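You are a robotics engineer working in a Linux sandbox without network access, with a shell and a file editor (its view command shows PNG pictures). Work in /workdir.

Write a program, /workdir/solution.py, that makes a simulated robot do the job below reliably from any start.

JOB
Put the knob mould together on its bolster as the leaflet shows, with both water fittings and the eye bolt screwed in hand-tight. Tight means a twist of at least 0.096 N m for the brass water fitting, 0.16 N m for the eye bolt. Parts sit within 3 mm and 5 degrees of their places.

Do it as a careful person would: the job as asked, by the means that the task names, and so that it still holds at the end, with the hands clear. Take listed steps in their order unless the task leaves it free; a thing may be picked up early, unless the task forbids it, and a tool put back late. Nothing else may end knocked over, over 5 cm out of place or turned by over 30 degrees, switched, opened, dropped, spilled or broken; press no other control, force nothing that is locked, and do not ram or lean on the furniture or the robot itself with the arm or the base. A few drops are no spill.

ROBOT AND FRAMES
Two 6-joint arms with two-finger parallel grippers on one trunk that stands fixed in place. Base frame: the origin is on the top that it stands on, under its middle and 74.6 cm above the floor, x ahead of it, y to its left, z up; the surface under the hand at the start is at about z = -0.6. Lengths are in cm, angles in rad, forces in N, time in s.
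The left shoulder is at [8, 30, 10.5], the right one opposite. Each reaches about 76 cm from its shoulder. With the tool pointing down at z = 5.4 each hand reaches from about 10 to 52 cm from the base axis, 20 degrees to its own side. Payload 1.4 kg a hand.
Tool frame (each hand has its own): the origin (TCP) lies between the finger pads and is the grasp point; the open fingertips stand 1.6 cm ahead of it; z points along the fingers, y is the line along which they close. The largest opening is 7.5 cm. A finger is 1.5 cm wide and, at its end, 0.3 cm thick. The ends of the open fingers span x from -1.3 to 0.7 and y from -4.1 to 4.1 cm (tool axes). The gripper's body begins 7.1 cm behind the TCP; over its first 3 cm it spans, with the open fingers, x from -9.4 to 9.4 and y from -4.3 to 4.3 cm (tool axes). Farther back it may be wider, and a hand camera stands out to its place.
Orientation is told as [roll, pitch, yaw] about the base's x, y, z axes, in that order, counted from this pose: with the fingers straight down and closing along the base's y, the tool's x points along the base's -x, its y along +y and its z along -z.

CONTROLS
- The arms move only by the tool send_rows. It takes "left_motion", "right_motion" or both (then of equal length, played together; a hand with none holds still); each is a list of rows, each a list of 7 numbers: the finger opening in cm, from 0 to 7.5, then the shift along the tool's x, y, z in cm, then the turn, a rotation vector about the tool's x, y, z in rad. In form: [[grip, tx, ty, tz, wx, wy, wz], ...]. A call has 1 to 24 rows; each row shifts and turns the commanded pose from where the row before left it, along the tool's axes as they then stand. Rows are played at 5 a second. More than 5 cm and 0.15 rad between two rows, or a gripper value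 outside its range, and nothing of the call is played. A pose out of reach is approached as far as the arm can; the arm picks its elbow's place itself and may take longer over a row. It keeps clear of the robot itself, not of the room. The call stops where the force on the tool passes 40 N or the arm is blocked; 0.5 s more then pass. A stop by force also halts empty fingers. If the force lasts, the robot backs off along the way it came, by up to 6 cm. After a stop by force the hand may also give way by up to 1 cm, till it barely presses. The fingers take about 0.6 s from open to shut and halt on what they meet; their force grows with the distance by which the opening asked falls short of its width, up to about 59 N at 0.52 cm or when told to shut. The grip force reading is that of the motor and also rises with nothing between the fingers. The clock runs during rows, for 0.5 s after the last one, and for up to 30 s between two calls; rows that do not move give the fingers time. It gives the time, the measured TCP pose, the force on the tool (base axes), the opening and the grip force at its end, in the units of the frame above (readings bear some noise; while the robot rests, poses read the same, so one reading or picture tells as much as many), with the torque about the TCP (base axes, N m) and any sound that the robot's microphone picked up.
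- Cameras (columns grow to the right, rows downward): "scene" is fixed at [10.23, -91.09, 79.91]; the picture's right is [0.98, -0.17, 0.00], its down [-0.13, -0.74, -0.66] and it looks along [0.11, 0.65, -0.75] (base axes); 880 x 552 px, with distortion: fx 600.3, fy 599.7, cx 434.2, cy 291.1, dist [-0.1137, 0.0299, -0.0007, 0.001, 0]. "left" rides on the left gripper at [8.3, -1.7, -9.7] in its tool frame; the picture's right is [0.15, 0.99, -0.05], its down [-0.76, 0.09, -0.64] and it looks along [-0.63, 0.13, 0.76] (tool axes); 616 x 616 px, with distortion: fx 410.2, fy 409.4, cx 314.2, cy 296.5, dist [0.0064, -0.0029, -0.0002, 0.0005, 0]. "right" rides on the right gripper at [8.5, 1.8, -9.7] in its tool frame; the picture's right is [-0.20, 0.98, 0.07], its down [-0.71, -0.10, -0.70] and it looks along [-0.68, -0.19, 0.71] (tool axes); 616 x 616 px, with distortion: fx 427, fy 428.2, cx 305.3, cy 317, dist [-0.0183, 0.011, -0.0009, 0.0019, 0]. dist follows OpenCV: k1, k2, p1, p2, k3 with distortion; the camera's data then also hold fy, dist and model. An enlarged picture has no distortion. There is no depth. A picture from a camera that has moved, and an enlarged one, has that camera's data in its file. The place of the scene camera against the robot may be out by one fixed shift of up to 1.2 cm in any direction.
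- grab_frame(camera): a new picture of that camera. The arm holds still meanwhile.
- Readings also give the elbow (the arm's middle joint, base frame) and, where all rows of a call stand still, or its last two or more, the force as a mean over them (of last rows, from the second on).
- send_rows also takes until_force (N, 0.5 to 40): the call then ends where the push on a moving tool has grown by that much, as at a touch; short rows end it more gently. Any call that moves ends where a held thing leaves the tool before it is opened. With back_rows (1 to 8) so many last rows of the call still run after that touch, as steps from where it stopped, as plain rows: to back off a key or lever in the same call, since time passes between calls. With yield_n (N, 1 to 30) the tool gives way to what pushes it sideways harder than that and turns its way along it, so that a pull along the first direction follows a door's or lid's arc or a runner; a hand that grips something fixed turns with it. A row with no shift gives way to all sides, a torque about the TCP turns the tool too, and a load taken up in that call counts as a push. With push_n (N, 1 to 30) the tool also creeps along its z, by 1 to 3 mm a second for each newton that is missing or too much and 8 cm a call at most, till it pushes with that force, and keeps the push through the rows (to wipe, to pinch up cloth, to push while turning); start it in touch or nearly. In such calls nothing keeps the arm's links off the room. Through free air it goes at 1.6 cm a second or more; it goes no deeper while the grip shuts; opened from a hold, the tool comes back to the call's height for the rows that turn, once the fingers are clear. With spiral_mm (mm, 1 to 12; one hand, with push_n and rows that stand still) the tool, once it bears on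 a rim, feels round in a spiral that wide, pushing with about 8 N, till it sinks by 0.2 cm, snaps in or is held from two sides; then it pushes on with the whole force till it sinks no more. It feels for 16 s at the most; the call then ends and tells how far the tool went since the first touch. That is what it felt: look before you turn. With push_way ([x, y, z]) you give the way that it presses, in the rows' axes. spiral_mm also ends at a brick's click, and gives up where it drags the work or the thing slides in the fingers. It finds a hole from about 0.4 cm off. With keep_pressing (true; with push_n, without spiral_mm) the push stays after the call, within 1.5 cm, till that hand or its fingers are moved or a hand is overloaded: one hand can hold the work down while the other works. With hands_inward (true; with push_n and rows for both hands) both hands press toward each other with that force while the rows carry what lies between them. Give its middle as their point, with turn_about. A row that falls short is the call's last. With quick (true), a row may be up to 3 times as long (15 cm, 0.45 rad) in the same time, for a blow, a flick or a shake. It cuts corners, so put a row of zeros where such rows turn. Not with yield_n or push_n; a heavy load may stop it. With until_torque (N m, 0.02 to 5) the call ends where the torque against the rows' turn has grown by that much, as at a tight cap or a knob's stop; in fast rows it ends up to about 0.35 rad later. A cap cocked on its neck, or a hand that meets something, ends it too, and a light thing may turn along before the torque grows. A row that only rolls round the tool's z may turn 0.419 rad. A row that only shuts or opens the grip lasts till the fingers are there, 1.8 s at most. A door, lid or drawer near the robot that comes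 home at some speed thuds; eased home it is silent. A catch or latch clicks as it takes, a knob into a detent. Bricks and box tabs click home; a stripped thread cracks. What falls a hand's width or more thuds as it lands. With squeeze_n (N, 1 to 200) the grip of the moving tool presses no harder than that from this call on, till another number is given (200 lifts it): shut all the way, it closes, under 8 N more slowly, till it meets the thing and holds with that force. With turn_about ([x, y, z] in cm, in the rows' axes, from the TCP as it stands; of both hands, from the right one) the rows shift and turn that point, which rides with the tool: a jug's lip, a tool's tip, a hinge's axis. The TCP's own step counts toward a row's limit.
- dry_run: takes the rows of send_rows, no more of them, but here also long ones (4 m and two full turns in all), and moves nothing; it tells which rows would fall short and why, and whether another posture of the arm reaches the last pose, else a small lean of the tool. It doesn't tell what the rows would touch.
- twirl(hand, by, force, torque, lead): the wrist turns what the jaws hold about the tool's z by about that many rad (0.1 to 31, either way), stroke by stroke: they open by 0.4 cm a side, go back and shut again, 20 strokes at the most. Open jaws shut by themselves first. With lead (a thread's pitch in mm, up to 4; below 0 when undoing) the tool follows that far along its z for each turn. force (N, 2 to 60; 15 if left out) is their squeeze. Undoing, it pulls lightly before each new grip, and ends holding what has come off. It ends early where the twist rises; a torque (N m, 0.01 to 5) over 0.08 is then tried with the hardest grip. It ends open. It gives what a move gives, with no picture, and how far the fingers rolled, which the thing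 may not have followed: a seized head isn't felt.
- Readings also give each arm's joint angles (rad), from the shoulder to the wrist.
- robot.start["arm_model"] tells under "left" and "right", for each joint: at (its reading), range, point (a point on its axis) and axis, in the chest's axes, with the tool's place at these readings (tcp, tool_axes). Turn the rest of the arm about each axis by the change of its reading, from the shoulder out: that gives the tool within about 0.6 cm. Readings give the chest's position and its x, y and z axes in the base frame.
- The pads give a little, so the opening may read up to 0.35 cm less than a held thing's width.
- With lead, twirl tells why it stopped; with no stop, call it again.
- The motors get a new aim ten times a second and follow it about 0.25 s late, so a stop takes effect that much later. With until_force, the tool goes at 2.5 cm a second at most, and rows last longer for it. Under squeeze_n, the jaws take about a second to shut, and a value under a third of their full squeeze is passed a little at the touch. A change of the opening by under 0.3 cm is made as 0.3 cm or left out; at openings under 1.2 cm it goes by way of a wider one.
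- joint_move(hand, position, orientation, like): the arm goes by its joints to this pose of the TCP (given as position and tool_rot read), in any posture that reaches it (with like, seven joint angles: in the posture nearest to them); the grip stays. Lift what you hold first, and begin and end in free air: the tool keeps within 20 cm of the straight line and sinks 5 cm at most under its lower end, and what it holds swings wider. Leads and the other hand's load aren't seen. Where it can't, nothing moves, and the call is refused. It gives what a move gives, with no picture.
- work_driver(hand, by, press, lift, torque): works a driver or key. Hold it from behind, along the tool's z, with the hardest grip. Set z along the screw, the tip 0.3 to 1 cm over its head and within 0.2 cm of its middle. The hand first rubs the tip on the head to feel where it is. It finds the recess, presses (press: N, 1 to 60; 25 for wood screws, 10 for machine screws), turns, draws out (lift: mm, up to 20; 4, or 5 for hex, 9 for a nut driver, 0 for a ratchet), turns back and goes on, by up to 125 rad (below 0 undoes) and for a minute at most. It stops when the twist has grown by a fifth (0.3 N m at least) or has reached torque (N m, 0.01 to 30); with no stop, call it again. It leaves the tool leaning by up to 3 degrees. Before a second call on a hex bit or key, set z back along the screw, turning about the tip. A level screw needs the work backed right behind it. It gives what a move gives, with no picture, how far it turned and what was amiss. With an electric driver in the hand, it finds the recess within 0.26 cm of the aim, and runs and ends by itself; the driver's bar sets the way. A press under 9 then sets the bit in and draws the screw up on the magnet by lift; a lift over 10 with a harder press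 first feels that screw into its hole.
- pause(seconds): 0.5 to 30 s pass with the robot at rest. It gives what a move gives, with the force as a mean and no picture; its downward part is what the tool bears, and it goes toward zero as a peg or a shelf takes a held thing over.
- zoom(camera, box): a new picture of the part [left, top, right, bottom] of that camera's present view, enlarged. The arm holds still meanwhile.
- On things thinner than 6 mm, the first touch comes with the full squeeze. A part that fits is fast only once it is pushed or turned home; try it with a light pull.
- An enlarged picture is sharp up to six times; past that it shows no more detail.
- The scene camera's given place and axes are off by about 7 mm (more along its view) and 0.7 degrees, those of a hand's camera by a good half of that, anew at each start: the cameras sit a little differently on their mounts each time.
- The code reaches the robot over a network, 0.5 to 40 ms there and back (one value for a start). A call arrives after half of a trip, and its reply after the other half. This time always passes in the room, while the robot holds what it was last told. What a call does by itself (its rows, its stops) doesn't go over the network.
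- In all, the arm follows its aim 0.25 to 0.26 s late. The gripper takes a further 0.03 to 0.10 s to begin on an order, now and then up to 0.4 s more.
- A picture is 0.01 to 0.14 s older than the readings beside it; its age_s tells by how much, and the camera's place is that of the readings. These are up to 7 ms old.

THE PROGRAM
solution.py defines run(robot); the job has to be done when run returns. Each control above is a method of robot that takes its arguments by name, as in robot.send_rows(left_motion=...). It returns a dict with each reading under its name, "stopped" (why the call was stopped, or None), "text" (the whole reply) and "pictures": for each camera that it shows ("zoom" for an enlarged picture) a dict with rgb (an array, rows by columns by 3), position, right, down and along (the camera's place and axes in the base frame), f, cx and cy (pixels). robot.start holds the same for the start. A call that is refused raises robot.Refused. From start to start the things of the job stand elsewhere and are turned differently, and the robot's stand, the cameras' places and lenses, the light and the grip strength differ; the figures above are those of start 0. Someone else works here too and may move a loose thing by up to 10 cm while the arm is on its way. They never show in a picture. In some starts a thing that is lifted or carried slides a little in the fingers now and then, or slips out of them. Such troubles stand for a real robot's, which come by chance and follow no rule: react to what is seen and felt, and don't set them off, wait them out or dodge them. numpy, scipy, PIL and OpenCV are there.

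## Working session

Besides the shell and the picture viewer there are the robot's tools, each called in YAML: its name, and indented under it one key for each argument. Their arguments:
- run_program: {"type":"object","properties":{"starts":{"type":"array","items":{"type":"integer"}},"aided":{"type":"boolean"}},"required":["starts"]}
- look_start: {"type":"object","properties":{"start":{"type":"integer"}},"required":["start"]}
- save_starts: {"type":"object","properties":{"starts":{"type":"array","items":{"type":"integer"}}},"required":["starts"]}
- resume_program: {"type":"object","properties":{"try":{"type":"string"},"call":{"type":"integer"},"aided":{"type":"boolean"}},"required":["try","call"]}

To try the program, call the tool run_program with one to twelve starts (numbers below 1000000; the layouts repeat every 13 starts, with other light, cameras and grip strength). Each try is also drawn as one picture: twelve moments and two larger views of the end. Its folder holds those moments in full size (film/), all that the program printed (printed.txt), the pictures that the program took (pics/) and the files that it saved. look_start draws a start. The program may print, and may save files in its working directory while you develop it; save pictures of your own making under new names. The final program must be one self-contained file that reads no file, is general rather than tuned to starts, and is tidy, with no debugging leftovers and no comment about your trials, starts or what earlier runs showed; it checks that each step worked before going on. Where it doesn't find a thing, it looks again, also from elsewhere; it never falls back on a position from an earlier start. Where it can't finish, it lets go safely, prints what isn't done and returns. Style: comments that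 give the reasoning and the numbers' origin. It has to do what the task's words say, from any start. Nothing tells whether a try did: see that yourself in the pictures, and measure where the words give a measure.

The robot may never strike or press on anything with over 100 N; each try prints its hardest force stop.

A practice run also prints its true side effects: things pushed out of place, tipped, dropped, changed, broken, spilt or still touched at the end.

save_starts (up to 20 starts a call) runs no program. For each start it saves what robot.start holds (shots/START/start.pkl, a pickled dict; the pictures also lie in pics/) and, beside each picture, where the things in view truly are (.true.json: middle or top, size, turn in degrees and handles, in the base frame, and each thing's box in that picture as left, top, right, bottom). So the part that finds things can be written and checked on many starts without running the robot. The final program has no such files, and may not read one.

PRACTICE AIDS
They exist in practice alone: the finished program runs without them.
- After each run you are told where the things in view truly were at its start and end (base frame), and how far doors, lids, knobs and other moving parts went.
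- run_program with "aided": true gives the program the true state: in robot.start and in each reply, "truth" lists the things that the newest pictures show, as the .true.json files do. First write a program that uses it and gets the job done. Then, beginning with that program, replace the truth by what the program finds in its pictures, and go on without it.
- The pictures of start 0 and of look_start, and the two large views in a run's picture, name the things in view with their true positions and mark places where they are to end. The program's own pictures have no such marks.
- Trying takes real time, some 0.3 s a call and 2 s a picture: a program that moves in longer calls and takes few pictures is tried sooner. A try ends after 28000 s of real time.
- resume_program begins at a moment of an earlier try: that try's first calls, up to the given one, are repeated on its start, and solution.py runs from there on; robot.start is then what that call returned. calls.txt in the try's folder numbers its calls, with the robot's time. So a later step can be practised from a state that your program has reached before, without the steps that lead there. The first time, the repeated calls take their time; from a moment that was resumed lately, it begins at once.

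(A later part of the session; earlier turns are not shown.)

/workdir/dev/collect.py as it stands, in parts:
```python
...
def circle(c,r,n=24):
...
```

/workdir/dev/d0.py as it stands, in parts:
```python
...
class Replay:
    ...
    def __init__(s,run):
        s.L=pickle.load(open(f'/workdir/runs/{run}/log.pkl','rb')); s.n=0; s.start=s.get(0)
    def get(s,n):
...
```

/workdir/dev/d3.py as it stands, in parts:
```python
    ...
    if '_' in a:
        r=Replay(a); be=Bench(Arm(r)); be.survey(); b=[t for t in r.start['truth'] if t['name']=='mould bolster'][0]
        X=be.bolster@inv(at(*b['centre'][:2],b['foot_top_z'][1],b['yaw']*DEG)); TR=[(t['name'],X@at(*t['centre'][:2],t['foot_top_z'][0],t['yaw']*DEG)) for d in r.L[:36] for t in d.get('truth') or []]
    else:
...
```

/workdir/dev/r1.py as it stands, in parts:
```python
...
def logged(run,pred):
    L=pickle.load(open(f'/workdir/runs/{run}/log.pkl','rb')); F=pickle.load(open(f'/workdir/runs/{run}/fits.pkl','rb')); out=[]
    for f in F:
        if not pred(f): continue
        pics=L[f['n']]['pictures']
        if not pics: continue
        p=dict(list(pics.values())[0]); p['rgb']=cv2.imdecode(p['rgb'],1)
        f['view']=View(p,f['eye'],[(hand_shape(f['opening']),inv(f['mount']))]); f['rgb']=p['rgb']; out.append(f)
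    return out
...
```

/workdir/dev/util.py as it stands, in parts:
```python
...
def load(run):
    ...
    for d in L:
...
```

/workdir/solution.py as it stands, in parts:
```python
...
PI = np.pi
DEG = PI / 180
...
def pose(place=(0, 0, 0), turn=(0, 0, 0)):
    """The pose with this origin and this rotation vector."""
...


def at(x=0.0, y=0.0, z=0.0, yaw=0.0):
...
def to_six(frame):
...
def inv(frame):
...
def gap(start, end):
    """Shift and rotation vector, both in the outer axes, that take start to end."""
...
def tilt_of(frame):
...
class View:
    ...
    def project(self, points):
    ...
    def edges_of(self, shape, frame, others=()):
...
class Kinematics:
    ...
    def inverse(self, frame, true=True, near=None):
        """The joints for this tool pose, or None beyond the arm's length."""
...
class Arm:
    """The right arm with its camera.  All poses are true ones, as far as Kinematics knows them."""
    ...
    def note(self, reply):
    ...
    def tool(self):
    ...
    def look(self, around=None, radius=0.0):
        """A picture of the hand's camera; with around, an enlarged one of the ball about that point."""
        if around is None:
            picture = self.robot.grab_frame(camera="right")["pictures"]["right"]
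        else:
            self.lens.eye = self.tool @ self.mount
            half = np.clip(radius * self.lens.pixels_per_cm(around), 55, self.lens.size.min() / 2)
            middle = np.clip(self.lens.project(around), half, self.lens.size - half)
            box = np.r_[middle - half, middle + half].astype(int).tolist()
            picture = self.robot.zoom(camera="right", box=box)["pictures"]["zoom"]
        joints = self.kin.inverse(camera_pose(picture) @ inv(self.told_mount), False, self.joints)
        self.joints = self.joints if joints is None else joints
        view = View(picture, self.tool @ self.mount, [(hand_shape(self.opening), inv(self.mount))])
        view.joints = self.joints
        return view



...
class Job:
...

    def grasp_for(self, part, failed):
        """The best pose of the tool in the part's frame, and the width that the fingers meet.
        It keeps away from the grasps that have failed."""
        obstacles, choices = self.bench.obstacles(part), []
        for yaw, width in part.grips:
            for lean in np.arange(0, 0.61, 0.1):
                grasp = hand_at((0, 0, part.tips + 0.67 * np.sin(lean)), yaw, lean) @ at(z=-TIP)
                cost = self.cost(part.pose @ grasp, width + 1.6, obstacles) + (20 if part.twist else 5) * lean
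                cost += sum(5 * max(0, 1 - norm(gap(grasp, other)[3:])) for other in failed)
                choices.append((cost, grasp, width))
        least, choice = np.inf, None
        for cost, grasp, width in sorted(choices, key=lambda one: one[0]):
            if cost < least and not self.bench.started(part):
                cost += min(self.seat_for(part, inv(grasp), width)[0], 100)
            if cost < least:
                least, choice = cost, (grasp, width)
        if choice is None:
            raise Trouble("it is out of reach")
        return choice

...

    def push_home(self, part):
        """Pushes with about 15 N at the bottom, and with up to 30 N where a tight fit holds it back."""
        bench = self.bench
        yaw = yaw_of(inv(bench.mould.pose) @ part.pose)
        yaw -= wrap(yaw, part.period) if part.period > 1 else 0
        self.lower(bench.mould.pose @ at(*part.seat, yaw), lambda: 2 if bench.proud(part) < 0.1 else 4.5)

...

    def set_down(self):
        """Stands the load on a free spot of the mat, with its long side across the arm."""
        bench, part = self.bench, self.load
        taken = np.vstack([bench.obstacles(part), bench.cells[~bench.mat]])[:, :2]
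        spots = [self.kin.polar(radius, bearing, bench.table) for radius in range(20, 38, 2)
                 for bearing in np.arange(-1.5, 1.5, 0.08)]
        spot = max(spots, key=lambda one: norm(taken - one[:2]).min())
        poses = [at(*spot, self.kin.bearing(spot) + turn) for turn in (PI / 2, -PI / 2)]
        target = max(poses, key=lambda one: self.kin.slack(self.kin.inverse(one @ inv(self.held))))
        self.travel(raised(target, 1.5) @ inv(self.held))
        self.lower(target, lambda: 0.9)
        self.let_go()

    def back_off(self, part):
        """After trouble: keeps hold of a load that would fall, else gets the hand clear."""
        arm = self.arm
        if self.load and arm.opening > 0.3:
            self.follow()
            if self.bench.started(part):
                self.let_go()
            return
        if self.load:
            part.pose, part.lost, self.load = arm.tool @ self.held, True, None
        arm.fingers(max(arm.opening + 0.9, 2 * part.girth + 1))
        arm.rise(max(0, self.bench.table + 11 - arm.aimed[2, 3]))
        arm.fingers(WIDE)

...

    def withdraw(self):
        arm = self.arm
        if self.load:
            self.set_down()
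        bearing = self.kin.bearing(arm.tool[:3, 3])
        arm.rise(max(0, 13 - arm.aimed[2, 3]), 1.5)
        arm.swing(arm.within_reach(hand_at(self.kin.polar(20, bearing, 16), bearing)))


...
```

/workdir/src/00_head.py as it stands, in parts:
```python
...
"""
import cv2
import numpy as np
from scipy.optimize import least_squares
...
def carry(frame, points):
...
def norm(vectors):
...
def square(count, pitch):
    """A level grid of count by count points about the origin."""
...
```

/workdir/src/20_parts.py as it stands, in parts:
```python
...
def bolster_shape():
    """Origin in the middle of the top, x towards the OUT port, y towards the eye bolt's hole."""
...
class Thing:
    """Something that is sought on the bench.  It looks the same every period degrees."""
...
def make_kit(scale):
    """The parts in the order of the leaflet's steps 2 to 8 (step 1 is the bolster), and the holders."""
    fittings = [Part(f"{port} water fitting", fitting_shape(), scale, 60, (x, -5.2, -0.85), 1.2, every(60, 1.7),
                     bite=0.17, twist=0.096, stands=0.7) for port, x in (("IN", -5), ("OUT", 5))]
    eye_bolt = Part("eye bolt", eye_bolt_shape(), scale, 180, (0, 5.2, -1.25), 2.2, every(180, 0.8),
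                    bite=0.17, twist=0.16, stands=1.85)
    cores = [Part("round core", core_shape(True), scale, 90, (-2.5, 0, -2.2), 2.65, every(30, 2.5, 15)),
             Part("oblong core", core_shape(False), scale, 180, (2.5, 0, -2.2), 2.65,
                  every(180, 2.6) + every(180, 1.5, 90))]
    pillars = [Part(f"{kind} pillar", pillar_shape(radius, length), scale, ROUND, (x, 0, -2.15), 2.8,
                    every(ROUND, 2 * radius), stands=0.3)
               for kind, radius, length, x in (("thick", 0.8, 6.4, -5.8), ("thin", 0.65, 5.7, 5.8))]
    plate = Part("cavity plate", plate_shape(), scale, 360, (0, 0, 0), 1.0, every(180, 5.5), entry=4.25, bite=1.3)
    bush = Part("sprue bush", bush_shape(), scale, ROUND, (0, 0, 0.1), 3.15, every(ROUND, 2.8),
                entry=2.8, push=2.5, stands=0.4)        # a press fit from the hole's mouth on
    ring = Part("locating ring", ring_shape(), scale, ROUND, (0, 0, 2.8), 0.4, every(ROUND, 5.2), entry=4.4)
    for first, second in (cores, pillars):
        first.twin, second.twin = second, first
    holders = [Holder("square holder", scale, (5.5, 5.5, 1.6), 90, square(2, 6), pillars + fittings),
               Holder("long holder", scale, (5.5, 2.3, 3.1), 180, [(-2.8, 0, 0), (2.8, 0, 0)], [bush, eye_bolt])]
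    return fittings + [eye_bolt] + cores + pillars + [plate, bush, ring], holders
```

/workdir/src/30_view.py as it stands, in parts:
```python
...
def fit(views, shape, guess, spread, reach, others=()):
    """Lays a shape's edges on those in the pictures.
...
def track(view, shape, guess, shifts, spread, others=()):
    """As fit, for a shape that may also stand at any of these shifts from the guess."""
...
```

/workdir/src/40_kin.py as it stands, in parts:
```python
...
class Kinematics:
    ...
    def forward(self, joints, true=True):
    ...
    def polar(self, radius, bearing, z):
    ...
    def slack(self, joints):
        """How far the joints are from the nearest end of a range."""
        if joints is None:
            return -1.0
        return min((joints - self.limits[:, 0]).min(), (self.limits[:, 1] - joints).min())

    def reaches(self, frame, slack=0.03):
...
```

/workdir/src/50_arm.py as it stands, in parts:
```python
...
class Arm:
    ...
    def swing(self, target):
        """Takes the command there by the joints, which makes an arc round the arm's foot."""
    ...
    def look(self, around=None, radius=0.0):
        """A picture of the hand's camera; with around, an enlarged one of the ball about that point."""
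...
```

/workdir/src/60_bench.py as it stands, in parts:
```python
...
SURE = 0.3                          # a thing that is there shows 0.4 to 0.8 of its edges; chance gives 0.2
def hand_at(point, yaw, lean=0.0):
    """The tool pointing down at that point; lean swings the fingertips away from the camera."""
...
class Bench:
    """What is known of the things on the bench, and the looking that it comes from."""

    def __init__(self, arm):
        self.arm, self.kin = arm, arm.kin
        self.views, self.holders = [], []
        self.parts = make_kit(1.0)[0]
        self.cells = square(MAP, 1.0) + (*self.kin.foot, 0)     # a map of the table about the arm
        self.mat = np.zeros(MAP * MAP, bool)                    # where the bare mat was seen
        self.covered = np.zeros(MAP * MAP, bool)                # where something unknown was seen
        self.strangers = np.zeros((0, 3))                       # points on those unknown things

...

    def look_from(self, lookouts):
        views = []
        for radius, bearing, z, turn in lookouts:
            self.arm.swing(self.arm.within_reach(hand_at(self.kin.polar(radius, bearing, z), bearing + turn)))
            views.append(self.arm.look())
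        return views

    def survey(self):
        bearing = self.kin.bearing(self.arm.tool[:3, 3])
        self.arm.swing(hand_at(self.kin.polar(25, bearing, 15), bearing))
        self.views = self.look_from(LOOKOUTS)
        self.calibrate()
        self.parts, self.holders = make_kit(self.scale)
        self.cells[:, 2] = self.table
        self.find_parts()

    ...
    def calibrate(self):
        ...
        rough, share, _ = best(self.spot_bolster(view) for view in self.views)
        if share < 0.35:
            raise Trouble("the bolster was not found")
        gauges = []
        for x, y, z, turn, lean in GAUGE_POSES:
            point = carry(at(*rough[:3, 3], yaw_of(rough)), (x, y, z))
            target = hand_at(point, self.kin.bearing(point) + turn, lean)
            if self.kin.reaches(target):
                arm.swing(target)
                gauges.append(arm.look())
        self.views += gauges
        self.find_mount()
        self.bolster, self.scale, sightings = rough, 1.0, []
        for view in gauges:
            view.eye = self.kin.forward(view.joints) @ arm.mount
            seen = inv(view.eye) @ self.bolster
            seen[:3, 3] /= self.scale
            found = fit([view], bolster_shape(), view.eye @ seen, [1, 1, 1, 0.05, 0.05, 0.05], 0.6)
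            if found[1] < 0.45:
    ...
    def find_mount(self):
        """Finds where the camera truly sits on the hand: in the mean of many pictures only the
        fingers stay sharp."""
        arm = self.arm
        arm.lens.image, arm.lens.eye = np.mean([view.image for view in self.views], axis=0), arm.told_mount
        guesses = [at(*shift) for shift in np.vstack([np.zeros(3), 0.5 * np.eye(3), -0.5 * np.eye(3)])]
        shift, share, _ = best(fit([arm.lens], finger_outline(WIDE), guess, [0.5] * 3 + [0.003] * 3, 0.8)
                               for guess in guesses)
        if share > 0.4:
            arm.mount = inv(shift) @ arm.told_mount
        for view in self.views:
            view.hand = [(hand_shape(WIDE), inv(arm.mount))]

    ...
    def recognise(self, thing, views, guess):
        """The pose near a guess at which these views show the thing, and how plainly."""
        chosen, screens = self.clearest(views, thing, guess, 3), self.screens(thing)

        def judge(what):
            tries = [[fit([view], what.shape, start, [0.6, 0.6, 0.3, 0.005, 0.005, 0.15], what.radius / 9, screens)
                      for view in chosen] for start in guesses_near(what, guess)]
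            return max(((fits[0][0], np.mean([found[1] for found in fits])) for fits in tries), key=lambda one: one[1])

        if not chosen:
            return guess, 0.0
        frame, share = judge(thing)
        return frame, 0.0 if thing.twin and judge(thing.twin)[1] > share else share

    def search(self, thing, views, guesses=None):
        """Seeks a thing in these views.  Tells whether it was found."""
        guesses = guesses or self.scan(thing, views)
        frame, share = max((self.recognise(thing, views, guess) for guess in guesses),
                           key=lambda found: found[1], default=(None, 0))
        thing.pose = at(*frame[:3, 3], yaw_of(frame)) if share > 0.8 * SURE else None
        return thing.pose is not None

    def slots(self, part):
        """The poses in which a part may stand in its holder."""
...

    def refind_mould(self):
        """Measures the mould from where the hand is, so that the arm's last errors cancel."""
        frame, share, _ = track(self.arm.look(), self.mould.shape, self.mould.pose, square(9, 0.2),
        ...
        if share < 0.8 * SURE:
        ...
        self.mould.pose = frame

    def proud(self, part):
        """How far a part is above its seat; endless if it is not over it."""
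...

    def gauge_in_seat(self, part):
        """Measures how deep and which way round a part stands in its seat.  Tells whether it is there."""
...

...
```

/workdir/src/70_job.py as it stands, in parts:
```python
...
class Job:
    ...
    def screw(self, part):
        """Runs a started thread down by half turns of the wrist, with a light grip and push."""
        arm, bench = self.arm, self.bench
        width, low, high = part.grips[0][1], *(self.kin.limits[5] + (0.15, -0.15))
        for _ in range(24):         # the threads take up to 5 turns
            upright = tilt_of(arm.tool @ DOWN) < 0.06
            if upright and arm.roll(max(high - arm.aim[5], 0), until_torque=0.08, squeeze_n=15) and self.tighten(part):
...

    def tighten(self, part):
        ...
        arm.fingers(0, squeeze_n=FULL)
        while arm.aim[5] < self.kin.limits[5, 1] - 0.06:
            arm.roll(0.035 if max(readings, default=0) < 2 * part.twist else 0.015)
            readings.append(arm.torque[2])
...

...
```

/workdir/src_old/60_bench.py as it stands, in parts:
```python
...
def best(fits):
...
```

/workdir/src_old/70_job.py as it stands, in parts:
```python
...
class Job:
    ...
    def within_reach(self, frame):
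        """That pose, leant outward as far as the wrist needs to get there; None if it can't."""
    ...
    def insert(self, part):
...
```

```bash
cd /workdir; python - <<'E'
def sub(p,a,b):
    s=open(p).read(); assert s.count(a)==1,(p,a,s.count(a)); open(p,'w').write(s.replace(a,b))
sub('src/40_kin.py','''        """How far the joints are from the nearest end of a range."""
        if joints is None:
            return -1.0
        return min((joints - self.limits[:, 0]).min(), (self.limits[:, 1] - joints).min())
''','''        """How far the joints are from the nearest end of a range, or the hand (in dm) from the
        column that the arm stands on."""
        if joints is None:
            return -1.0
        # By the robot's dry runs, it keeps the camera and the hand's sides 7.4 cm off that column's axis.
        points = carry(self.forward(joints, False), [(9, 1.8, -11), (0, 5.3, -7.5), (0, -5.3, -7.5)])
        room = np.hypot(norm(points[:, :2] - self.foot), np.maximum(points[:, 2] - 12.6, 0)).min() - 7.4
        return min((joints - self.limits[:, 0]).min(), (self.limits[:, 1] - joints).min(), room / 10)

    def roll_range(self, joints):
        """From and to where the last joint can turn while the others stand so."""
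        ends = [joints[5]] * 2
        for side, step in enumerate((-0.03, 0.03)):
            while self.slack(np.r_[joints[:5], ends[side] + step]) > 0.03:
                ends[side] += step
        return np.array(ends)
''')
sub('src/60_bench.py','''    def look_from(self, lookouts):
        views = []
        for radius, bearing, z, turn in lookouts:
            self.arm.swing(self.arm.within_reach(hand_at(self.kin.polar(radius, bearing, z), bearing + turn)))
            views.append(self.arm.look())
        return views
''','''    def view_from(self, frame):
        with suppress(Trouble):     # where the hand falls short, the picture from there serves as well
            self.arm.swing(self.arm.within_reach(frame))
        return self.arm.look()

    def look_from(self, lookouts):
        return [self.view_from(hand_at(self.kin.polar(radius, bearing, z), bearing + turn))
                for radius, bearing, z, turn in lookouts]
''')
sub('src/60_bench.py','''                arm.swing(target)
                gauges.append(arm.look())
''','''                gauges.append(self.view_from(target))
''')
sub('src/00_head.py','import cv2\n','from contextlib import suppress\n\nimport cv2\n')
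sub('src/60_bench.py','''            tries = [[fit([view], what.shape, start, [0.6, 0.6, 0.3, 0.005, 0.005, 0.15], what.radius / 9, screens)
                      for view in chosen] for start in guesses_near(what, guess)]
            return max(((fits[0][0], np.mean([found[1] for found in fits])) for fits in tries), key=lambda one: one[1])
''','''            fits = [best(track(view, what.shape, start, square(11, 0.16), [0.5, 0.5, 0.2, 0.005, 0.005, 0.15], screens)
                         for start in guesses_near(what, guess)) for view in chosen]
            return best(fits)[0], np.mean([found[1] for found in fits])
''')
sub('src/70_job.py','''        width, low, high = part.grips[0][1], *(self.kin.limits[5] + (0.15, -0.15))
        for _ in range(24):         # the threads take up to 5 turns
''','''        width = part.grips[0][1]
        for _ in range(36):         # the threads take up to 5 turns, and a stroke makes 60 to 180 degrees
            low, high = self.kin.roll_range(arm.aim) + (0.1, -0.1)
''')
sub('src/70_job.py','''        while arm.aim[5] < self.kin.limits[5, 1] - 0.06:
''','''        while arm.aim[5] < self.kin.roll_range(arm.aim)[1] - 0.04:
''')
sub('src/70_job.py','by half turns of the wrist','stroke by stroke')
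E
cd dev; (python d3.py 014_start5 7 12 > /tmp/a.txt &  python d3.py 014_start3 11 17 >/tmp/b.txt; wait); cat /tmp/a.txt /tmp/b.txt
```

```text
014_start5 45s squar 82/24, long  53/22, IN wa 54/52, OUT w 52/0, eye b 57/0, round 63/15, oblon 66/31, thick 43/0, thin  46/22, cavit 50/13, sprue 61/19, locat 60/21, 
7 45s squar 73/33, long  66/34, IN wa 61/55, OUT w 55/0, eye b 68/0, round 62/22, oblon 69/26, thick 48/0, thin  52/27, cavit 47/19, sprue 81/21, locat 80/18, 
12 45s squar 78/49, long  52/50 WRONG 31.1 0.26, IN wa 64/61, OUT w 61/0, eye b 30/0 WRONG 34.5 1.33, round 70/19, oblon 71/22, thick 47/0, thin  54/28, cavit 61/25, sprue 25/23 WRONG 28.0 0.00, locat 79/17, 
014_start3 45s squar 89/26, long  55/19, IN wa 61/57, OUT w 57/0, eye b 66/0, round 50/24, oblon 59/22, thick 44/0, thin  48/22, cavit 52/19, sprue 69/19, locat 65/16, 
11 50s squar 80/29, long  51/25, IN wa 61/60, OUT w 60/0, eye b 65/0, round 70/16, oblon 66/25, thick 50/0, thin  51/24, cavit 52/27, sprue 76/19, locat 75/20, 
17 42s squar 83/30, long  64/36, IN wa 58/49, OUT w 49/0, eye b 63/0, round 49/19, oblon 54/24, thick 49/0, thin  47/26, cavit 52/23, sprue 64/16, locat 70/16, 
```

```bash
cd /workdir; cat > dev/ed.py <<'E'
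def sub(p,a,b):
    p='/workdir/src/'+p if '/' not in p else p
    s=open(p).read(); assert s.count(a)==1,(p,a,s.count(a)); open(p,'w').write(s.replace(a,b))
E
python - <<'E'
import sys; sys.path.insert(0,'dev')
from ed import *
sub('60_bench.py','''        frame, share = judge(thing)
        return frame, 0.0 if thing.twin and judge(thing.twin)[1] > share else share
''','''        frame, share = judge(thing)
        if isinstance(thing, Holder) and share > SURE:      # any block looks like a holder, but for what stands in it
            thing.pose, first = frame, thing.parts[0]
            share = min(share, max((self.recognise(first, views, slot)[1] for slot in self.slots(first)), default=0))
        return frame, 0.0 if thing.twin and judge(thing.twin)[1] > share else share
''')
sub('60_bench.py','if share > 0.8 * SURE else None','if share > SURE else None')
sub('20_parts.py','pillars + fittings),','fittings + pillars),')
E
cat > dev/hook.py <<'E'
# ---- dev hook
import pickle, json, os, time, traceback, builtins
np.set_printoptions(precision=3,suppress=True,linewidth=200)
LOG=open('dev.txt','w',buffering=1); TAP=[None]
def log(*a): builtins.print('%4d'%(TAP[0].n if TAP[0] else 0),*a,file=LOG)
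def print(*a): log('PRINT',*a); builtins.print(*a)
def short(r): return [l for l in r['text'].split('\n') if l and not l.startswith(('left_','right_','chest','clock','truth'))]
class Tap:
    def __init__(s,robot):
        s.r=robot; s.start=robot.start; s.Refused=robot.Refused; s.log=[]; s.n=0; s.rec('start',{},robot.start); TAP[0]=s
    def rec(s,name,k,r):
        d=dict(r); d['pictures']={c:{a:(v if a!='rgb' else cv2.imencode('.png',v)[1]) for a,v in p.items()} for c,p in r.get('pictures',{}).items()}
        d['call']=name; d['args']=k; s.log.append(d); s.last=r
    def __getattr__(s,name):
        def f(**k):
            flush(); r=getattr(s.r,name)(**k); s.n+=1; s.rec(name,k,r)
            if name not in('zoom','grab_frame') and short(r): log('   [%s]'%name,short(r))
            return r
        return f
    def save(s): flush(); pickle.dump(s.log,open('log.pkl','wb')); pickle.dump(FITLOG,open('fits.pkl','wb'))
def drawv(v,items,others=()):
    im=np.clip(v.image[:,:,::-1]*1.2,0,255).astype(np.uint8).copy()
    for sh,T in items:
        for u in v.project(carry(T,v.edges_of(sh,T,others)[:,:3])):
            cv2.circle(im,tuple(np.round(u*8).astype(int).tolist()),9,(255,0,255),-1,cv2.LINE_AA,3)
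    return im[::-1,::-1]
FITS=[]; FITLOG=[]; _fit=fit; CTX=['']; NAME=['']; PART=[None]
def fit(views,shape,guess,spread,reach,others=()):
    r=_fit(views,shape,guess,spread,reach,others)
    if CTX[-1] in('refind','regard','refind_mould','gauge_in_seat') and not(PART[0].twin and shape is PART[0].twin.shape): FITS.append((r,views[0],shape,others,CTX[-1]))
    return r
def top(): return max(FITS,key=lambda f:f[0][1]*f[0][2]**.5)
def flush():
    if FITS:
        r,v,sh,o,c=top(); FITS.clear()
        cv2.imwrite('d%04d_%s.jpg'%(TAP[0].n,c),drawv(v,[(sh,r[0])],o)); FITLOG.append(dict(n=TAP[0].n,ctx=c,name=NAME[0],eye=v.eye,T=r[0],share=r[1],mount=JOB[0].arm.mount,opening=JOB[0].arm.opening,scale=JOB[0].bench.scale))
def share(): return 'share %.2f/%d'%top()[0][1:] if FITS else ''
JOB=[None]
def around(cls,name,before=None,after=None):
    f=getattr(cls,name)
    def g(s,*a,**k):
        CTX.append(name); b=before(s,*a) if before else None
        try: r=f(s,*a,**k)
        except Trouble as e: log('!!',name,e); raise
        finally: CTX.pop()
        if after: after(s,b,r,*a)
        return r
    setattr(cls,name,g)
def truth(name):
    key={'IN':'brass','OUT':'brass'}.get(name.split()[0],name.split()[0]); T=TAP[0].last.get('truth') or []
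    b=[t for t in T if t['name']=='mould bolster']
    if b:
        b=b[0]; B=inv(at(*b['centre'][:2],b['foot_top_z'][1],b['yaw']*DEG)); s=(b['size'][0]+b['size'][1])/32
        return [(carry(B,(*t['centre'][:2],t['foot_top_z'][0]))/s,round(t['yaw']-b['yaw']),t['tilt']) for t in T if key in t['name']]
def _init(s,*a): JOB[0]=s
around(Job,'__init__',_init)
def snap(s):
    b=s.bench; a=s.arm
    pickle.dump(dict(errors=s.kin.errors,mount=a.mount,aim=a.aim,grip=a.grip,scale=b.scale,table=b.table,mould=(b.mould.pose,b.mould.shape.__dict__),mat=b.mat,covered=b.covered,strangers=b.strangers,
      parts=[(p.pose,p.done) for p in b.parts],holders=[h.pose for h in b.holders]),open('s%04d.pkl'%TAP[0].n,'wb'))
def _m(s,p): NAME[0]=p.name; PART[0]=p; snap(s); log('=====',p.name,'clock',[d['clock'] for d in TAP[0].log if 'clock' in d][-1],'cpu %.0f'%time.process_time())
around(Job,'mount',_m,lambda s,b,r,p:log('DONE',p.name,to_six(inv(s.bench.mould.pose@at(*p.seat))@p.pose),truth(p.name)))
for n in('take','lift','start','push_home','screw','tighten','lower','let_go','set_down','back_off','travel','withdraw'): around(Job,n,lambda s,*a:log('--',CTX[-1]))
around(Job,'grasp_for',None,lambda s,b,r,p,*a:log('grasp',s.kin.inverse(p.pose@r[0]),'lean %.2f'%(PI-tilt_of(r[0])),r[1]))
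around(Job,'grip',None,lambda s,b,r,p,w,*a:log('grip',r,s.arm.opening,'%.2f'%w,s.arm.squeeze))
around(Job,'regard',lambda s:s.held,lambda s,b,r:log('regard',gap(b,s.held),share(),'op',s.arm.opening))
around(Bench,'refind',lambda s,p,*a:p.pose,lambda s,b,r,p,*a:log('refind',r,gap(b,p.pose),share()))
around(Bench,'refind_mould',lambda s:s.mould.pose,lambda s,b,r:log('mould',gap(b,s.mould.pose),share()))
around(Bench,'gauge_in_seat',None,lambda s,b,r,p:log('gauge',r,'%.2f'%s.proud(p),share()))
around(Bench,'calibrate',None,lambda s,b,r:log('scale',s.scale,s.kin.errors,to_six(s.mould.pose)))
around(Bench,'search',None,lambda s,b,r,t,*a:log('search',t.name,r and to_six(t.pose)))
around(Bench,'locate',lambda s,t:log('LOCATE',t.name))
def _p(s,b,r,*a):
    j=JOB[0]
    if j.load and CTX[-1] in('start','screw','tighten','lower'):
        log('    at',to_six(inv(j.bench.mould.pose@at(*j.load.seat))@s.tool@j.held),'lead',gap(s.tool,s.aimed),'F',s.force,'M',s.torque[2],s.opening,r or '')
    elif CTX[-1]=='lift': log('    lift %.2f lead %.2f F %.0f'%(s.tool[2,3],gap(s.tool,s.aimed)[2],s.force[2]),s.opening)
around(Arm,'play',None,_p); around(Arm,'wait',None,_p)
_run=run
def run(robot):
    tap=Tap(robot)
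    try: _run(tap)
    except Exception: log(traceback.format_exc()); raise
    finally: tap.save()
def resume_from(path):
    d=pickle.load(open(path,'rb'))
    def survey(b):
        a=b.arm; a.kin.errors=d['errors']; a.mount=d['mount']; a.aim=d['aim']; a.grip=d['grip']; b.scale=d['scale']; b.table=d['table']; b.cells[:,2]=b.table
        b.mould=Thing('bolster',bolster_shape(),b.scale,360); b.mould.pose=d['mould'][0]; b.mould.shape.__dict__.update(d['mould'][1]); b.mat,b.covered,b.strangers=d['mat'],d['covered'],d['strangers']
        b.parts,b.holders=make_kit(b.scale)
        for p,q in zip(b.parts,d['parts']): p.pose,p.done=q
        for h,q in zip(b.holders,d['holders']): h.pose=q
    Bench.survey=survey; m=Job.mount; Job.mount=lambda s,p:p.done or m(s,p)
    i=Arm.__init__; st=pickle.load(open(os.path.dirname(path)+'/log.pkl','rb'))[0]
    def init(a,robot):
        now=robot.start; robot.start=dict(st,pictures={c:dict(p,rgb=cv2.imdecode(p['rgb'],1)) for c,p in st['pictures'].items()}); i(a,robot); a.note(robot.pause(seconds=.5))
    Arm.__init__=init
E
cat src/*.py dev/hook.py > solution.py; cd dev; (python d3.py 12 0 > /tmp/a.txt &  python d3.py 1 2 >/tmp/b.txt; wait); cat /tmp/a.txt /tmp/b.txt; df -h /workdir | tail -1; du -sh /workdir/runs
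```

```text
12 50s squar 64/31, long  50/29, IN wa 64/60, OUT w 50/27, eye b 75/0, round 70/20, oblon 71/22, thick 47/0, thin  54/0, cavit 61/25, sprue 80/28, locat 79/23, 
0 47s squar 46/26, long  44/29, IN wa 46/45, OUT w 45/21, eye b 59/0, round 53/23, oblon 53/27, thick 44/0, thin  44/0, cavit 46/16, sprue 68/16, locat 68/18, 
1 47s squar 60/26, long  64/22, IN wa 60/58, OUT w 57/25, eye b 65/0, round 62/18, oblon 63/20, thick 49/0, thin  47/0, cavit 58/18, sprue 76/22, locat 77/21, 
2 47s squar 56/29, long  66/32, IN wa 56/53, OUT w 53/25, eye b 66/0, round 62/22, oblon 58/26, thick 48/0, thin  43/0, cavit 48/20, sprue 72/32, locat 77/18, 
/dev/vda        252G  3.5G   78G   5% /
1.7G	/workdir/runs
```

run_program:
  starts: [0,3,7,8,9,10]
  aided: true

```text
start 0: the program crashed; ended at 1092 s after 897 calls; force stops 0; side effects: none; picture: runs/020_start0/film.png
truly, at the start (base frame, cm): thick guide pillar middle [24.6, -10.4, 2.8], turned -93.0 degrees; round knob core middle [33.1, -11.0, 1.2], turned -67.0 degrees; oblong cap core middle [32.7, -5.7, 1.2], turned -13.0 degrees; cavity plate middle [14.7, -46.6, 0.8], turned -108.0 degrees; sprue bush middle [25.4, -42.3, 1.9], turned -93.0 degrees; locating ring middle [27.5, -60.2, 0.0], turned -118.0 degrees; brass water fitting middle [24.9, -4.5, 1.7], turned -93.0 degrees; eye bolt middle [25.1, -47.8, 3.8], turned -93.0 degrees; crate middle [39.3, 27.3, 2.7], turned -4.0 degrees; leaflet middle [52.1, -35.6, 11.8], turned -72.0 degrees; mould bolster middle [25.6, -28.5, 1.1], turned -92.0 degrees; crate middle [69.4, 20.1, 5.8], turned -91.0 degrees
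truly, at the end (base frame, cm): thick guide pillar middle [24.6, -10.4, 2.8], turned -93.0 degrees; thin guide pillar middle [18.7, -10.0, 2.5], turned -93.0 degrees; round knob core middle [33.1, -11.0, 1.2], turned -67.0 degrees; oblong cap core middle [32.7, -5.7, 1.2], turned -13.0 degrees; cavity plate middle [14.7, -46.6, 0.8], turned -108.0 degrees; sprue bush middle [25.4, -42.3, 1.9], turned -93.0 degrees; locating ring middle [27.5, -60.2, 0.0], turned -118.0 degrees; brass water fitting middle [20.8, -23.5, 3.6], turned 113.0 degrees; brass water fitting middle [20.4, -33.2, 3.6], turned 68.0 degrees; eye bolt middle [30.7, -28.7, 5.1], turned -80.0 degrees; crate middle [39.3, 27.3, 2.7], turned -4.0 degrees; mould bolster middle [25.7, -28.5, 1.1], turned -92.0 degrees; crate middle [69.4, 20.1, 5.8], turned -91.0 degrees; leaflet middle [52.3, -35.4, 11.8], turned -73.0 degrees
The eye bolt: stopped in row 22 (right hand): the held thing left the tool; the commanded pose is now the measured one.
The eye bolt: the eye bolt was not found.
Traceback (most recent call last):
  File "solution.py", line 1533, in run
    try: _run(tap)
         ~~~~^^^^^
  File "solution.py", line 1444, in run
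    job.mount(part)
    ~~~~~~~~~^^^^^^
  File "solution.py", line 1494, in g
    try: r=f(s,*a,**k)
           ~^^^^^^^^^^
  File "solution.py", line 1407, in mount
    self.take(part, failed)
    ~~~~~~~~~^^^^^^^^^^^^^^
  File "solution.py", line 1494, in g
    try: r=f(s,*a,**k)
           ~^^^^^^^^^^
  File "solution.py", line 1201, in take
    grasp, width = self.grasp_for(part, failed)
                   ~~~~~~~~~~~~~~^^^^^^^^^^^^^^
  File "solution.py", line 1494, in g
    try: r=f(s,*a,**k)
           ~^^^^^^^^^^
  File "solution.py", line 1182, in grasp_for
    cost = self.cost(part.pose @ grasp, width + 1.6, obstacles) + (20 if part.twist else 5) * lean
                     ~~~~~~~~~~^~~~~~~
ValueError: matmul: Input operand 0 does not have enough dimensions (has 0, gufunc core with signature (n?,k),(k,m?)->(n?,m?) requires 1)

start 3: the program ran to its end; ended at 546 s after 318 calls; force stops 0; side effects: none; picture: runs/020_start3/film.png
truly, at the start (base frame, cm): thick guide pillar middle [22.4, -12.2, 3.5], turned -95.0 degrees; thin guide pillar middle [28.6, -12.7, 3.1], turned -95.0 degrees; round knob core middle [37.2, -5.2, 1.8], turned -89.0 degrees; oblong cap core middle [36.3, -12.4, 1.8], turned 41.0 degrees; cavity plate middle [15.8, -49.1, 1.3], turned -76.0 degrees; sprue bush middle [28.5, -44.2, 2.5], turned -95.0 degrees; locating ring middle [33.3, -61.9, 0.5], turned -85.0 degrees; brass water fitting middle [29.1, -6.4, 2.4], turned -95.0 degrees; brass water fitting middle [22.9, -5.9, 2.4], turned -95.0 degrees; eye bolt middle [28.0, -50.0, 4.6], turned -95.0 degrees; crate middle [44.9, 28.8, 3.6], turned -5.0 degrees; crate middle [34.2, -80.6, 3.6], turned -34.0 degrees; mould bolster middle [33.2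, -28.6, 1.7], turned -110.0 degrees; crate middle [74.8, 16.9, 10.4], turned -93.0 degrees
truly, at the end (base frame, cm): thick guide pillar middle [22.4, -12.2, 3.5], turned -95.0 degrees; thin guide pillar middle [28.6, -12.7, 3.1], turned -95.0 degrees; round knob core middle [37.2, -5.2, 1.8], turned -89.0 degrees; oblong cap core middle [36.3, -12.4, 1.8], turned 41.0 degrees; sprue bush middle [28.5, -44.2, 2.5], turned -95.0 degrees; locating ring middle [33.3, -61.9, 0.5], turned -85.0 degrees; brass water fitting middle [29.1, -6.4, 2.4], turned -95.0 degrees; brass water fitting middle [29.9, -21.8, 4.7], turned 101.0 degrees; eye bolt middle [28.0, -50.0, 4.6], turned -95.0 degrees; crate middle [44.9, 28.8, 3.6], turned -5.0 degrees; mould bolster middle [33.2, -28.6, 1.7], turned -110.0 degrees; crate middle [74.8, 16.9, 10.4], turned -93.0 degrees
The IN water fitting: stopped in row 22 (right hand): the held thing left the tool; the commanded pose is now the measured one.
The IN water fitting: the IN water fitting was not found.
The IN water fitting: the IN water fitting was not found.
The IN water fitting: the IN water fitting was not found.
The IN water fitting: the IN water fitting was not found.
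The IN water fitting: the IN water fitting was not found.
The IN water fitting: the IN water fitting was not found.
Stopped: the IN water fitting could not be seated.  Not done: IN water fitting, OUT water fitting, eye bolt, round core, oblong core, thick pillar, thin pillar, cavity plate, sprue bush, locating ring

start 7: the program crashed; ended at 405 s after 258 calls; force stops 0; side effects: none; picture: runs/020_start7/film.png
truly, at the start (base frame, cm): thick guide pillar middle [26.9, -12.8, 3.0], turned -97.0 degrees; thin guide pillar middle [20.5, -12.0, 2.6], turned -97.0 degrees; round knob core middle [32.6, -8.7, 1.2], turned -117.0 degrees; oblong cap core middle [33.3, -14.6, 1.2], turned -36.0 degrees; cavity plate middle [9.7, -50.4, 0.7], turned -45.0 degrees; sprue bush middle [25.5, -44.1, 1.9], turned -97.0 degrees; locating ring middle [25.1, -57.5, -0.1], turned -106.0 degrees; brass water fitting middle [27.6, -6.4, 1.8], turned -97.0 degrees; brass water fitting middle [21.2, -5.6, 1.8], turned -97.0 degrees; eye bolt middle [24.8, -50.0, 4.1], turned -97.0 degrees; crate middle [43.2, 24.8, 2.7], turned -6.0 degrees; leaflet middle [51.3, -33.6, 13.3], turned -110.0 degrees; mould bolster middle [28.1, -30.5, 1.1], turned -102.0 degrees; crate middle [70.3, 17.0, 13.4], turned 76.0 degrees
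truly, at the end (base frame, cm): thick guide pillar middle [26.9, -12.8, 3.0], turned -97.0 degrees; thin guide pillar middle [20.5, -12.0, 2.6], turned -97.0 degrees; round knob core middle [32.6, -8.7, 1.2], turned -117.0 degrees; oblong cap core middle [33.3, -14.6, 1.2], turned -36.0 degrees; cavity plate middle [9.7, -50.4, 0.7], turned -45.0 degrees; sprue bush middle [25.5, -44.1, 1.9], turned -97.0 degrees; brass water fitting middle [27.6, -6.4, 1.8], turned -97.0 degrees; brass water fitting middle [23.8, -24.1, 4.2], turned -154.0 degrees; crate middle [43.2, 24.8, 2.7], turned -6.0 degrees; mould bolster middle [28.1, -30.5, 1.1], turned -102.0 degrees; crate middle [70.3, 17.0, 13.4], turned 76.0 degrees; leaflet middle [52.1, -34.5, 13.3], turned -108.0 degrees
The IN water fitting: it left its thread.
The IN water fitting: it is not where it was seen.
The IN water fitting: it is not where it was seen.
The IN water fitting: the IN water fitting was not found.
Traceback (most recent call last):
  File "solution.py", line 1533, in run
    try: _run(tap)
         ~~~~^^^^^
  File "solution.py", line 1444, in run
    job.mount(part)
    ~~~~~~~~~^^^^^^
  File "solution.py", line 1494, in g
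    try: r=f(s,*a,**k)
           ~^^^^^^^^^^
  File "solution.py", line 1407, in mount
    self.take(part, failed)
    ~~~~~~~~~^^^^^^^^^^^^^^
  File "solution.py", line 1494, in g
    try: r=f(s,*a,**k)
           ~^^^^^^^^^^
  File "solution.py", line 1201, in take
    grasp, width = self.grasp_for(part, failed)
                   ~~~~~~~~~~~~~~^^^^^^^^^^^^^^
  File "solution.py", line 1494, in g
    try: r=f(s,*a,**k)
           ~^^^^^^^^^^
  File "solution.py", line 1182, in grasp_for
    cost = self.cost(part.pose @ grasp, width + 1.6, obstacles) + (20 if part.twist else 5) * lean
                     ~~~~~~~~~~^~~~~~~
ValueError: matmul: Input operand 0 does not have enough dimensions (has 0, gufunc core with signature (n?,k),(k,m?)->(n?,m?) requires 1)

start 8: the program crashed; ended at 294 s after 180 calls; force stops 0; side effects: none; picture: runs/020_start8/film.png
truly, at the start (base frame, cm): 
truly, at the end (base frame, cm): 
The IN water fitting: stopped in row 22 (right hand): the held thing left the tool; the commanded pose is now the measured one.
The IN water fitting: the fingers did not get hold of it.
The IN water fitting: the IN water fitting was not found.
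Traceback (most recent call last):
  File "solution.py", line 1533, in run
    try: _run(tap)
         ~~~~^^^^^
  File "solution.py", line 1444, in run
    job.mount(part)
    ~~~~~~~~~^^^^^^
  File "solution.py", line 1494, in g
    try: r=f(s,*a,**k)
           ~^^^^^^^^^^
  File "solution.py", line 1407, in mount
    self.take(part, failed)
    ~~~~~~~~~^^^^^^^^^^^^^^
  File "solution.py", line 1494, in g
    try: r=f(s,*a,**k)
           ~^^^^^^^^^^
  File "solution.py", line 1201, in take
    grasp, width = self.grasp_for(part, failed)
                   ~~~~~~~~~~~~~~^^^^^^^^^^^^^^
  File "solution.py", line 1494, in g
    try: r=f(s,*a,**k)
           ~^^^^^^^^^^
  File "solution.py", line 1182, in grasp_for
    cost = self.cost(part.pose @ grasp, width + 1.6, obstacles) + (20 if part.twist else 5) * lean
                     ~~~~~~~~~~^~~~~~~
ValueError: matmul: Input operand 0 does not have enough dimensions (has 0, gufunc core with signature (n?,k),(k,m?)->(n?,m?) requires 1)

start 9: the program crashed; ended at 220 s after 141 calls; force stops 0; side effects: none; picture: runs/020_start9/film.png
truly, at the start (base frame, cm): thick guide pillar middle [30.0, -5.7, 3.2], turned -85.0 degrees; thin guide pillar middle [23.7, -6.3, 2.8], turned -85.0 degrees; round knob core middle [35.9, 1.8, 1.5], turned -98.0 degrees; oblong cap core middle [38.6, -5.7, 1.5], turned 35.0 degrees; cavity plate middle [17.0, -37.5, 1.0], turned -90.0 degrees; sprue bush middle [35.3, -36.8, 2.2], turned -85.0 degrees; locating ring middle [26.0, -51.8, 0.2], turned -73.0 degrees; brass water fitting middle [29.4, 0.6, 2.1], turned -85.0 degrees; brass water fitting middle [23.1, 0.0, 2.1], turned -85.0 degrees; eye bolt middle [35.8, -42.6, 4.3], turned -85.0 degrees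; crate middle [39.9, 31.2, 3.3], turned -13.0 degrees; crate middle [69.5, 31.3, 5.1], turned -83.0 degrees; crate middle [49.3, -71.1, 3.3], turned -8.0 degrees; mould bolster middle [34.1, -22.9, 1.4], turned -80.0 degrees
truly, at the end (base frame, cm): thick guide pillar middle [30.0, -5.7, 3.2], turned -85.0 degrees; thin guide pillar middle [23.7, -6.3, 2.8], turned -85.0 degrees; round knob core middle [35.9, 1.8, 1.5], turned -98.0 degrees; oblong cap core middle [38.6, -5.7, 1.5], turned 35.0 degrees; cavity plate middle [17.0, -37.5, 1.0], turned -90.0 degrees; sprue bush middle [35.3, -36.8, 2.2], turned -85.0 degrees; locating ring middle [26.0, -51.8, 0.2], turned -73.0 degrees; brass water fitting middle [29.4, 0.6, 2.1], turned -85.0 degrees; brass water fitting middle [27.8, -18.7, 4.5], turned -59.0 degrees; crate middle [39.9, 31.2, 3.3], turned -13.0 degrees; mould bolster middle [34.1, -22.9, 1.4], turned -80.0 degrees; crate middle [69.5, 31.3, 5.1], turned -83.0 degrees; leaflet middle [63.0, -17.9, 12.1], turned -69.0 degrees
The IN water fitting: it left its thread.
The IN water fitting: the IN water fitting was not found.
Traceback (most recent call last):
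  File "solution.py", line 1533, in run
    try: _run(tap)
         ~~~~^^^^^
  File "solution.py", line 1444, in run
    job.mount(part)
    ~~~~~~~~~^^^^^^
  File "solution.py", line 1494, in g
    try: r=f(s,*a,**k)
           ~^^^^^^^^^^
  File "solution.py", line 1407, in mount
    self.take(part, failed)
    ~~~~~~~~~^^^^^^^^^^^^^^
  File "solution.py", line 1494, in g
    try: r=f(s,*a,**k)
           ~^^^^^^^^^^
  File "solution.py", line 1201, in take
    grasp, width = self.grasp_for(part, failed)
                   ~~~~~~~~~~~~~~^^^^^^^^^^^^^^
  File "solution.py", line 1494, in g
    try: r=f(s,*a,**k)
           ~^^^^^^^^^^
  File "solution.py", line 1182, in grasp_for
    cost = self.cost(part.pose @ grasp, width + 1.6, obstacles) + (20 if part.twist else 5) * lean
                     ~~~~~~~~~~^~~~~~~
ValueError: matmul: Input operand 0 does not have enough dimensions (has 0, gufunc core with signature (n?,k),(k,m?)->(n?,m?) requires 1)

start 10: the program crashed; ended at 230 s after 141 calls; force stops 0; side effects: none; picture: runs/020_start10/film.png
truly, at the start (base frame, cm): thick guide pillar middle [24.1, -5.4, 3.5], turned -84.0 degrees; thin guide pillar middle [30.2, -4.7, 3.1], turned -84.0 degrees; round knob core middle [44.5, 4.1, 1.8], turned -64.0 degrees; oblong cap core middle [42.4, -1.6, 1.8], turned 43.0 degrees; cavity plate middle [19.5, -42.7, 1.3], turned -101.0 degrees; sprue bush middle [35.9, -35.9, 2.5], turned -84.0 degrees; locating ring middle [32.3, -51.6, 0.6], turned -92.0 degrees; brass water fitting middle [29.5, 1.3, 2.3], turned -84.0 degrees; brass water fitting middle [23.5, 0.7, 2.3], turned -84.0 degrees; eye bolt middle [36.5, -41.6, 4.5], turned -84.0 degrees; crate middle [37.4, 36.7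, 3.6], turned 3.0 degrees; crate middle [67.5, 29.1, 5.9], turned -84.0 degrees; crate middle [46.4, -71.5, 3.6], turned -22.0 degrees; mould bolster middle [34.5, -22.5, 1.7], turned -88.0 degrees
truly, at the end (base frame, cm): thick guide pillar middle [24.1, -5.4, 3.5], turned -84.0 degrees; thin guide pillar middle [30.2, -4.7, 3.1], turned -84.0 degrees; round knob core middle [44.5, 4.1, 1.8], turned -64.0 degrees; oblong cap core middle [42.4, -1.6, 1.8], turned 43.0 degrees; cavity plate middle [19.5, -42.7, 1.3], turned -101.0 degrees; sprue bush middle [35.9, -35.9, 2.5], turned -84.0 degrees; locating ring middle [32.3, -51.6, 0.6], turned -92.0 degrees; brass water fitting middle [29.5, 1.3, 2.3], turned -84.0 degrees; brass water fitting middle [29.0, -17.7, 4.7], turned 71.0 degrees; eye bolt middle [36.5, -41.6, 4.5], turned -84.0 degrees; crate middle [37.4, 36.7, 3.6], turned 3.0 degrees; mould bolster middle [34.5, -22.5, 1.7], turned -88.0 degrees; crate middle [67.5, 29.1, 5.9], turned -84.0 degrees; leaflet middle [59.9, -25.6, 12.3], turned -77.0 degrees
The IN water fitting: stopped in row 22 (right hand): the held thing left the tool; the commanded pose is now the measured one.
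The IN water fitting: the IN water fitting was not found.
Traceback (most recent call last):
  File "solution.py", line 1533, in run
    try: _run(tap)
         ~~~~^^^^^
  File "solution.py", line 1444, in run
    job.mount(part)
    ~~~~~~~~~^^^^^^
  File "solution.py", line 1494, in g
    try: r=f(s,*a,**k)
           ~^^^^^^^^^^
  File "solution.py", line 1407, in mount
    self.take(part, failed)
    ~~~~~~~~~^^^^^^^^^^^^^^
  File "solution.py", line 1494, in g
    try: r=f(s,*a,**k)
           ~^^^^^^^^^^
  File "solution.py", line 1201, in take
    grasp, width = self.grasp_for(part, failed)
                   ~~~~~~~~~~~~~~^^^^^^^^^^^^^^
  File "solution.py", line 1494, in g
    try: r=f(s,*a,**k)
           ~^^^^^^^^^^
  File "solution.py", line 1182, in grasp_for
    cost = self.cost(part.pose @ grasp, width + 1.6, obstacles) + (20 if part.twist else 5) * lean
                     ~~~~~~~~~~^~~~~~~
ValueError: matmul: Input operand 0 does not have enough dimensions (has 0, gufunc core with signature (n?,k),(k,m?)->(n?,m?) requires 1)
```

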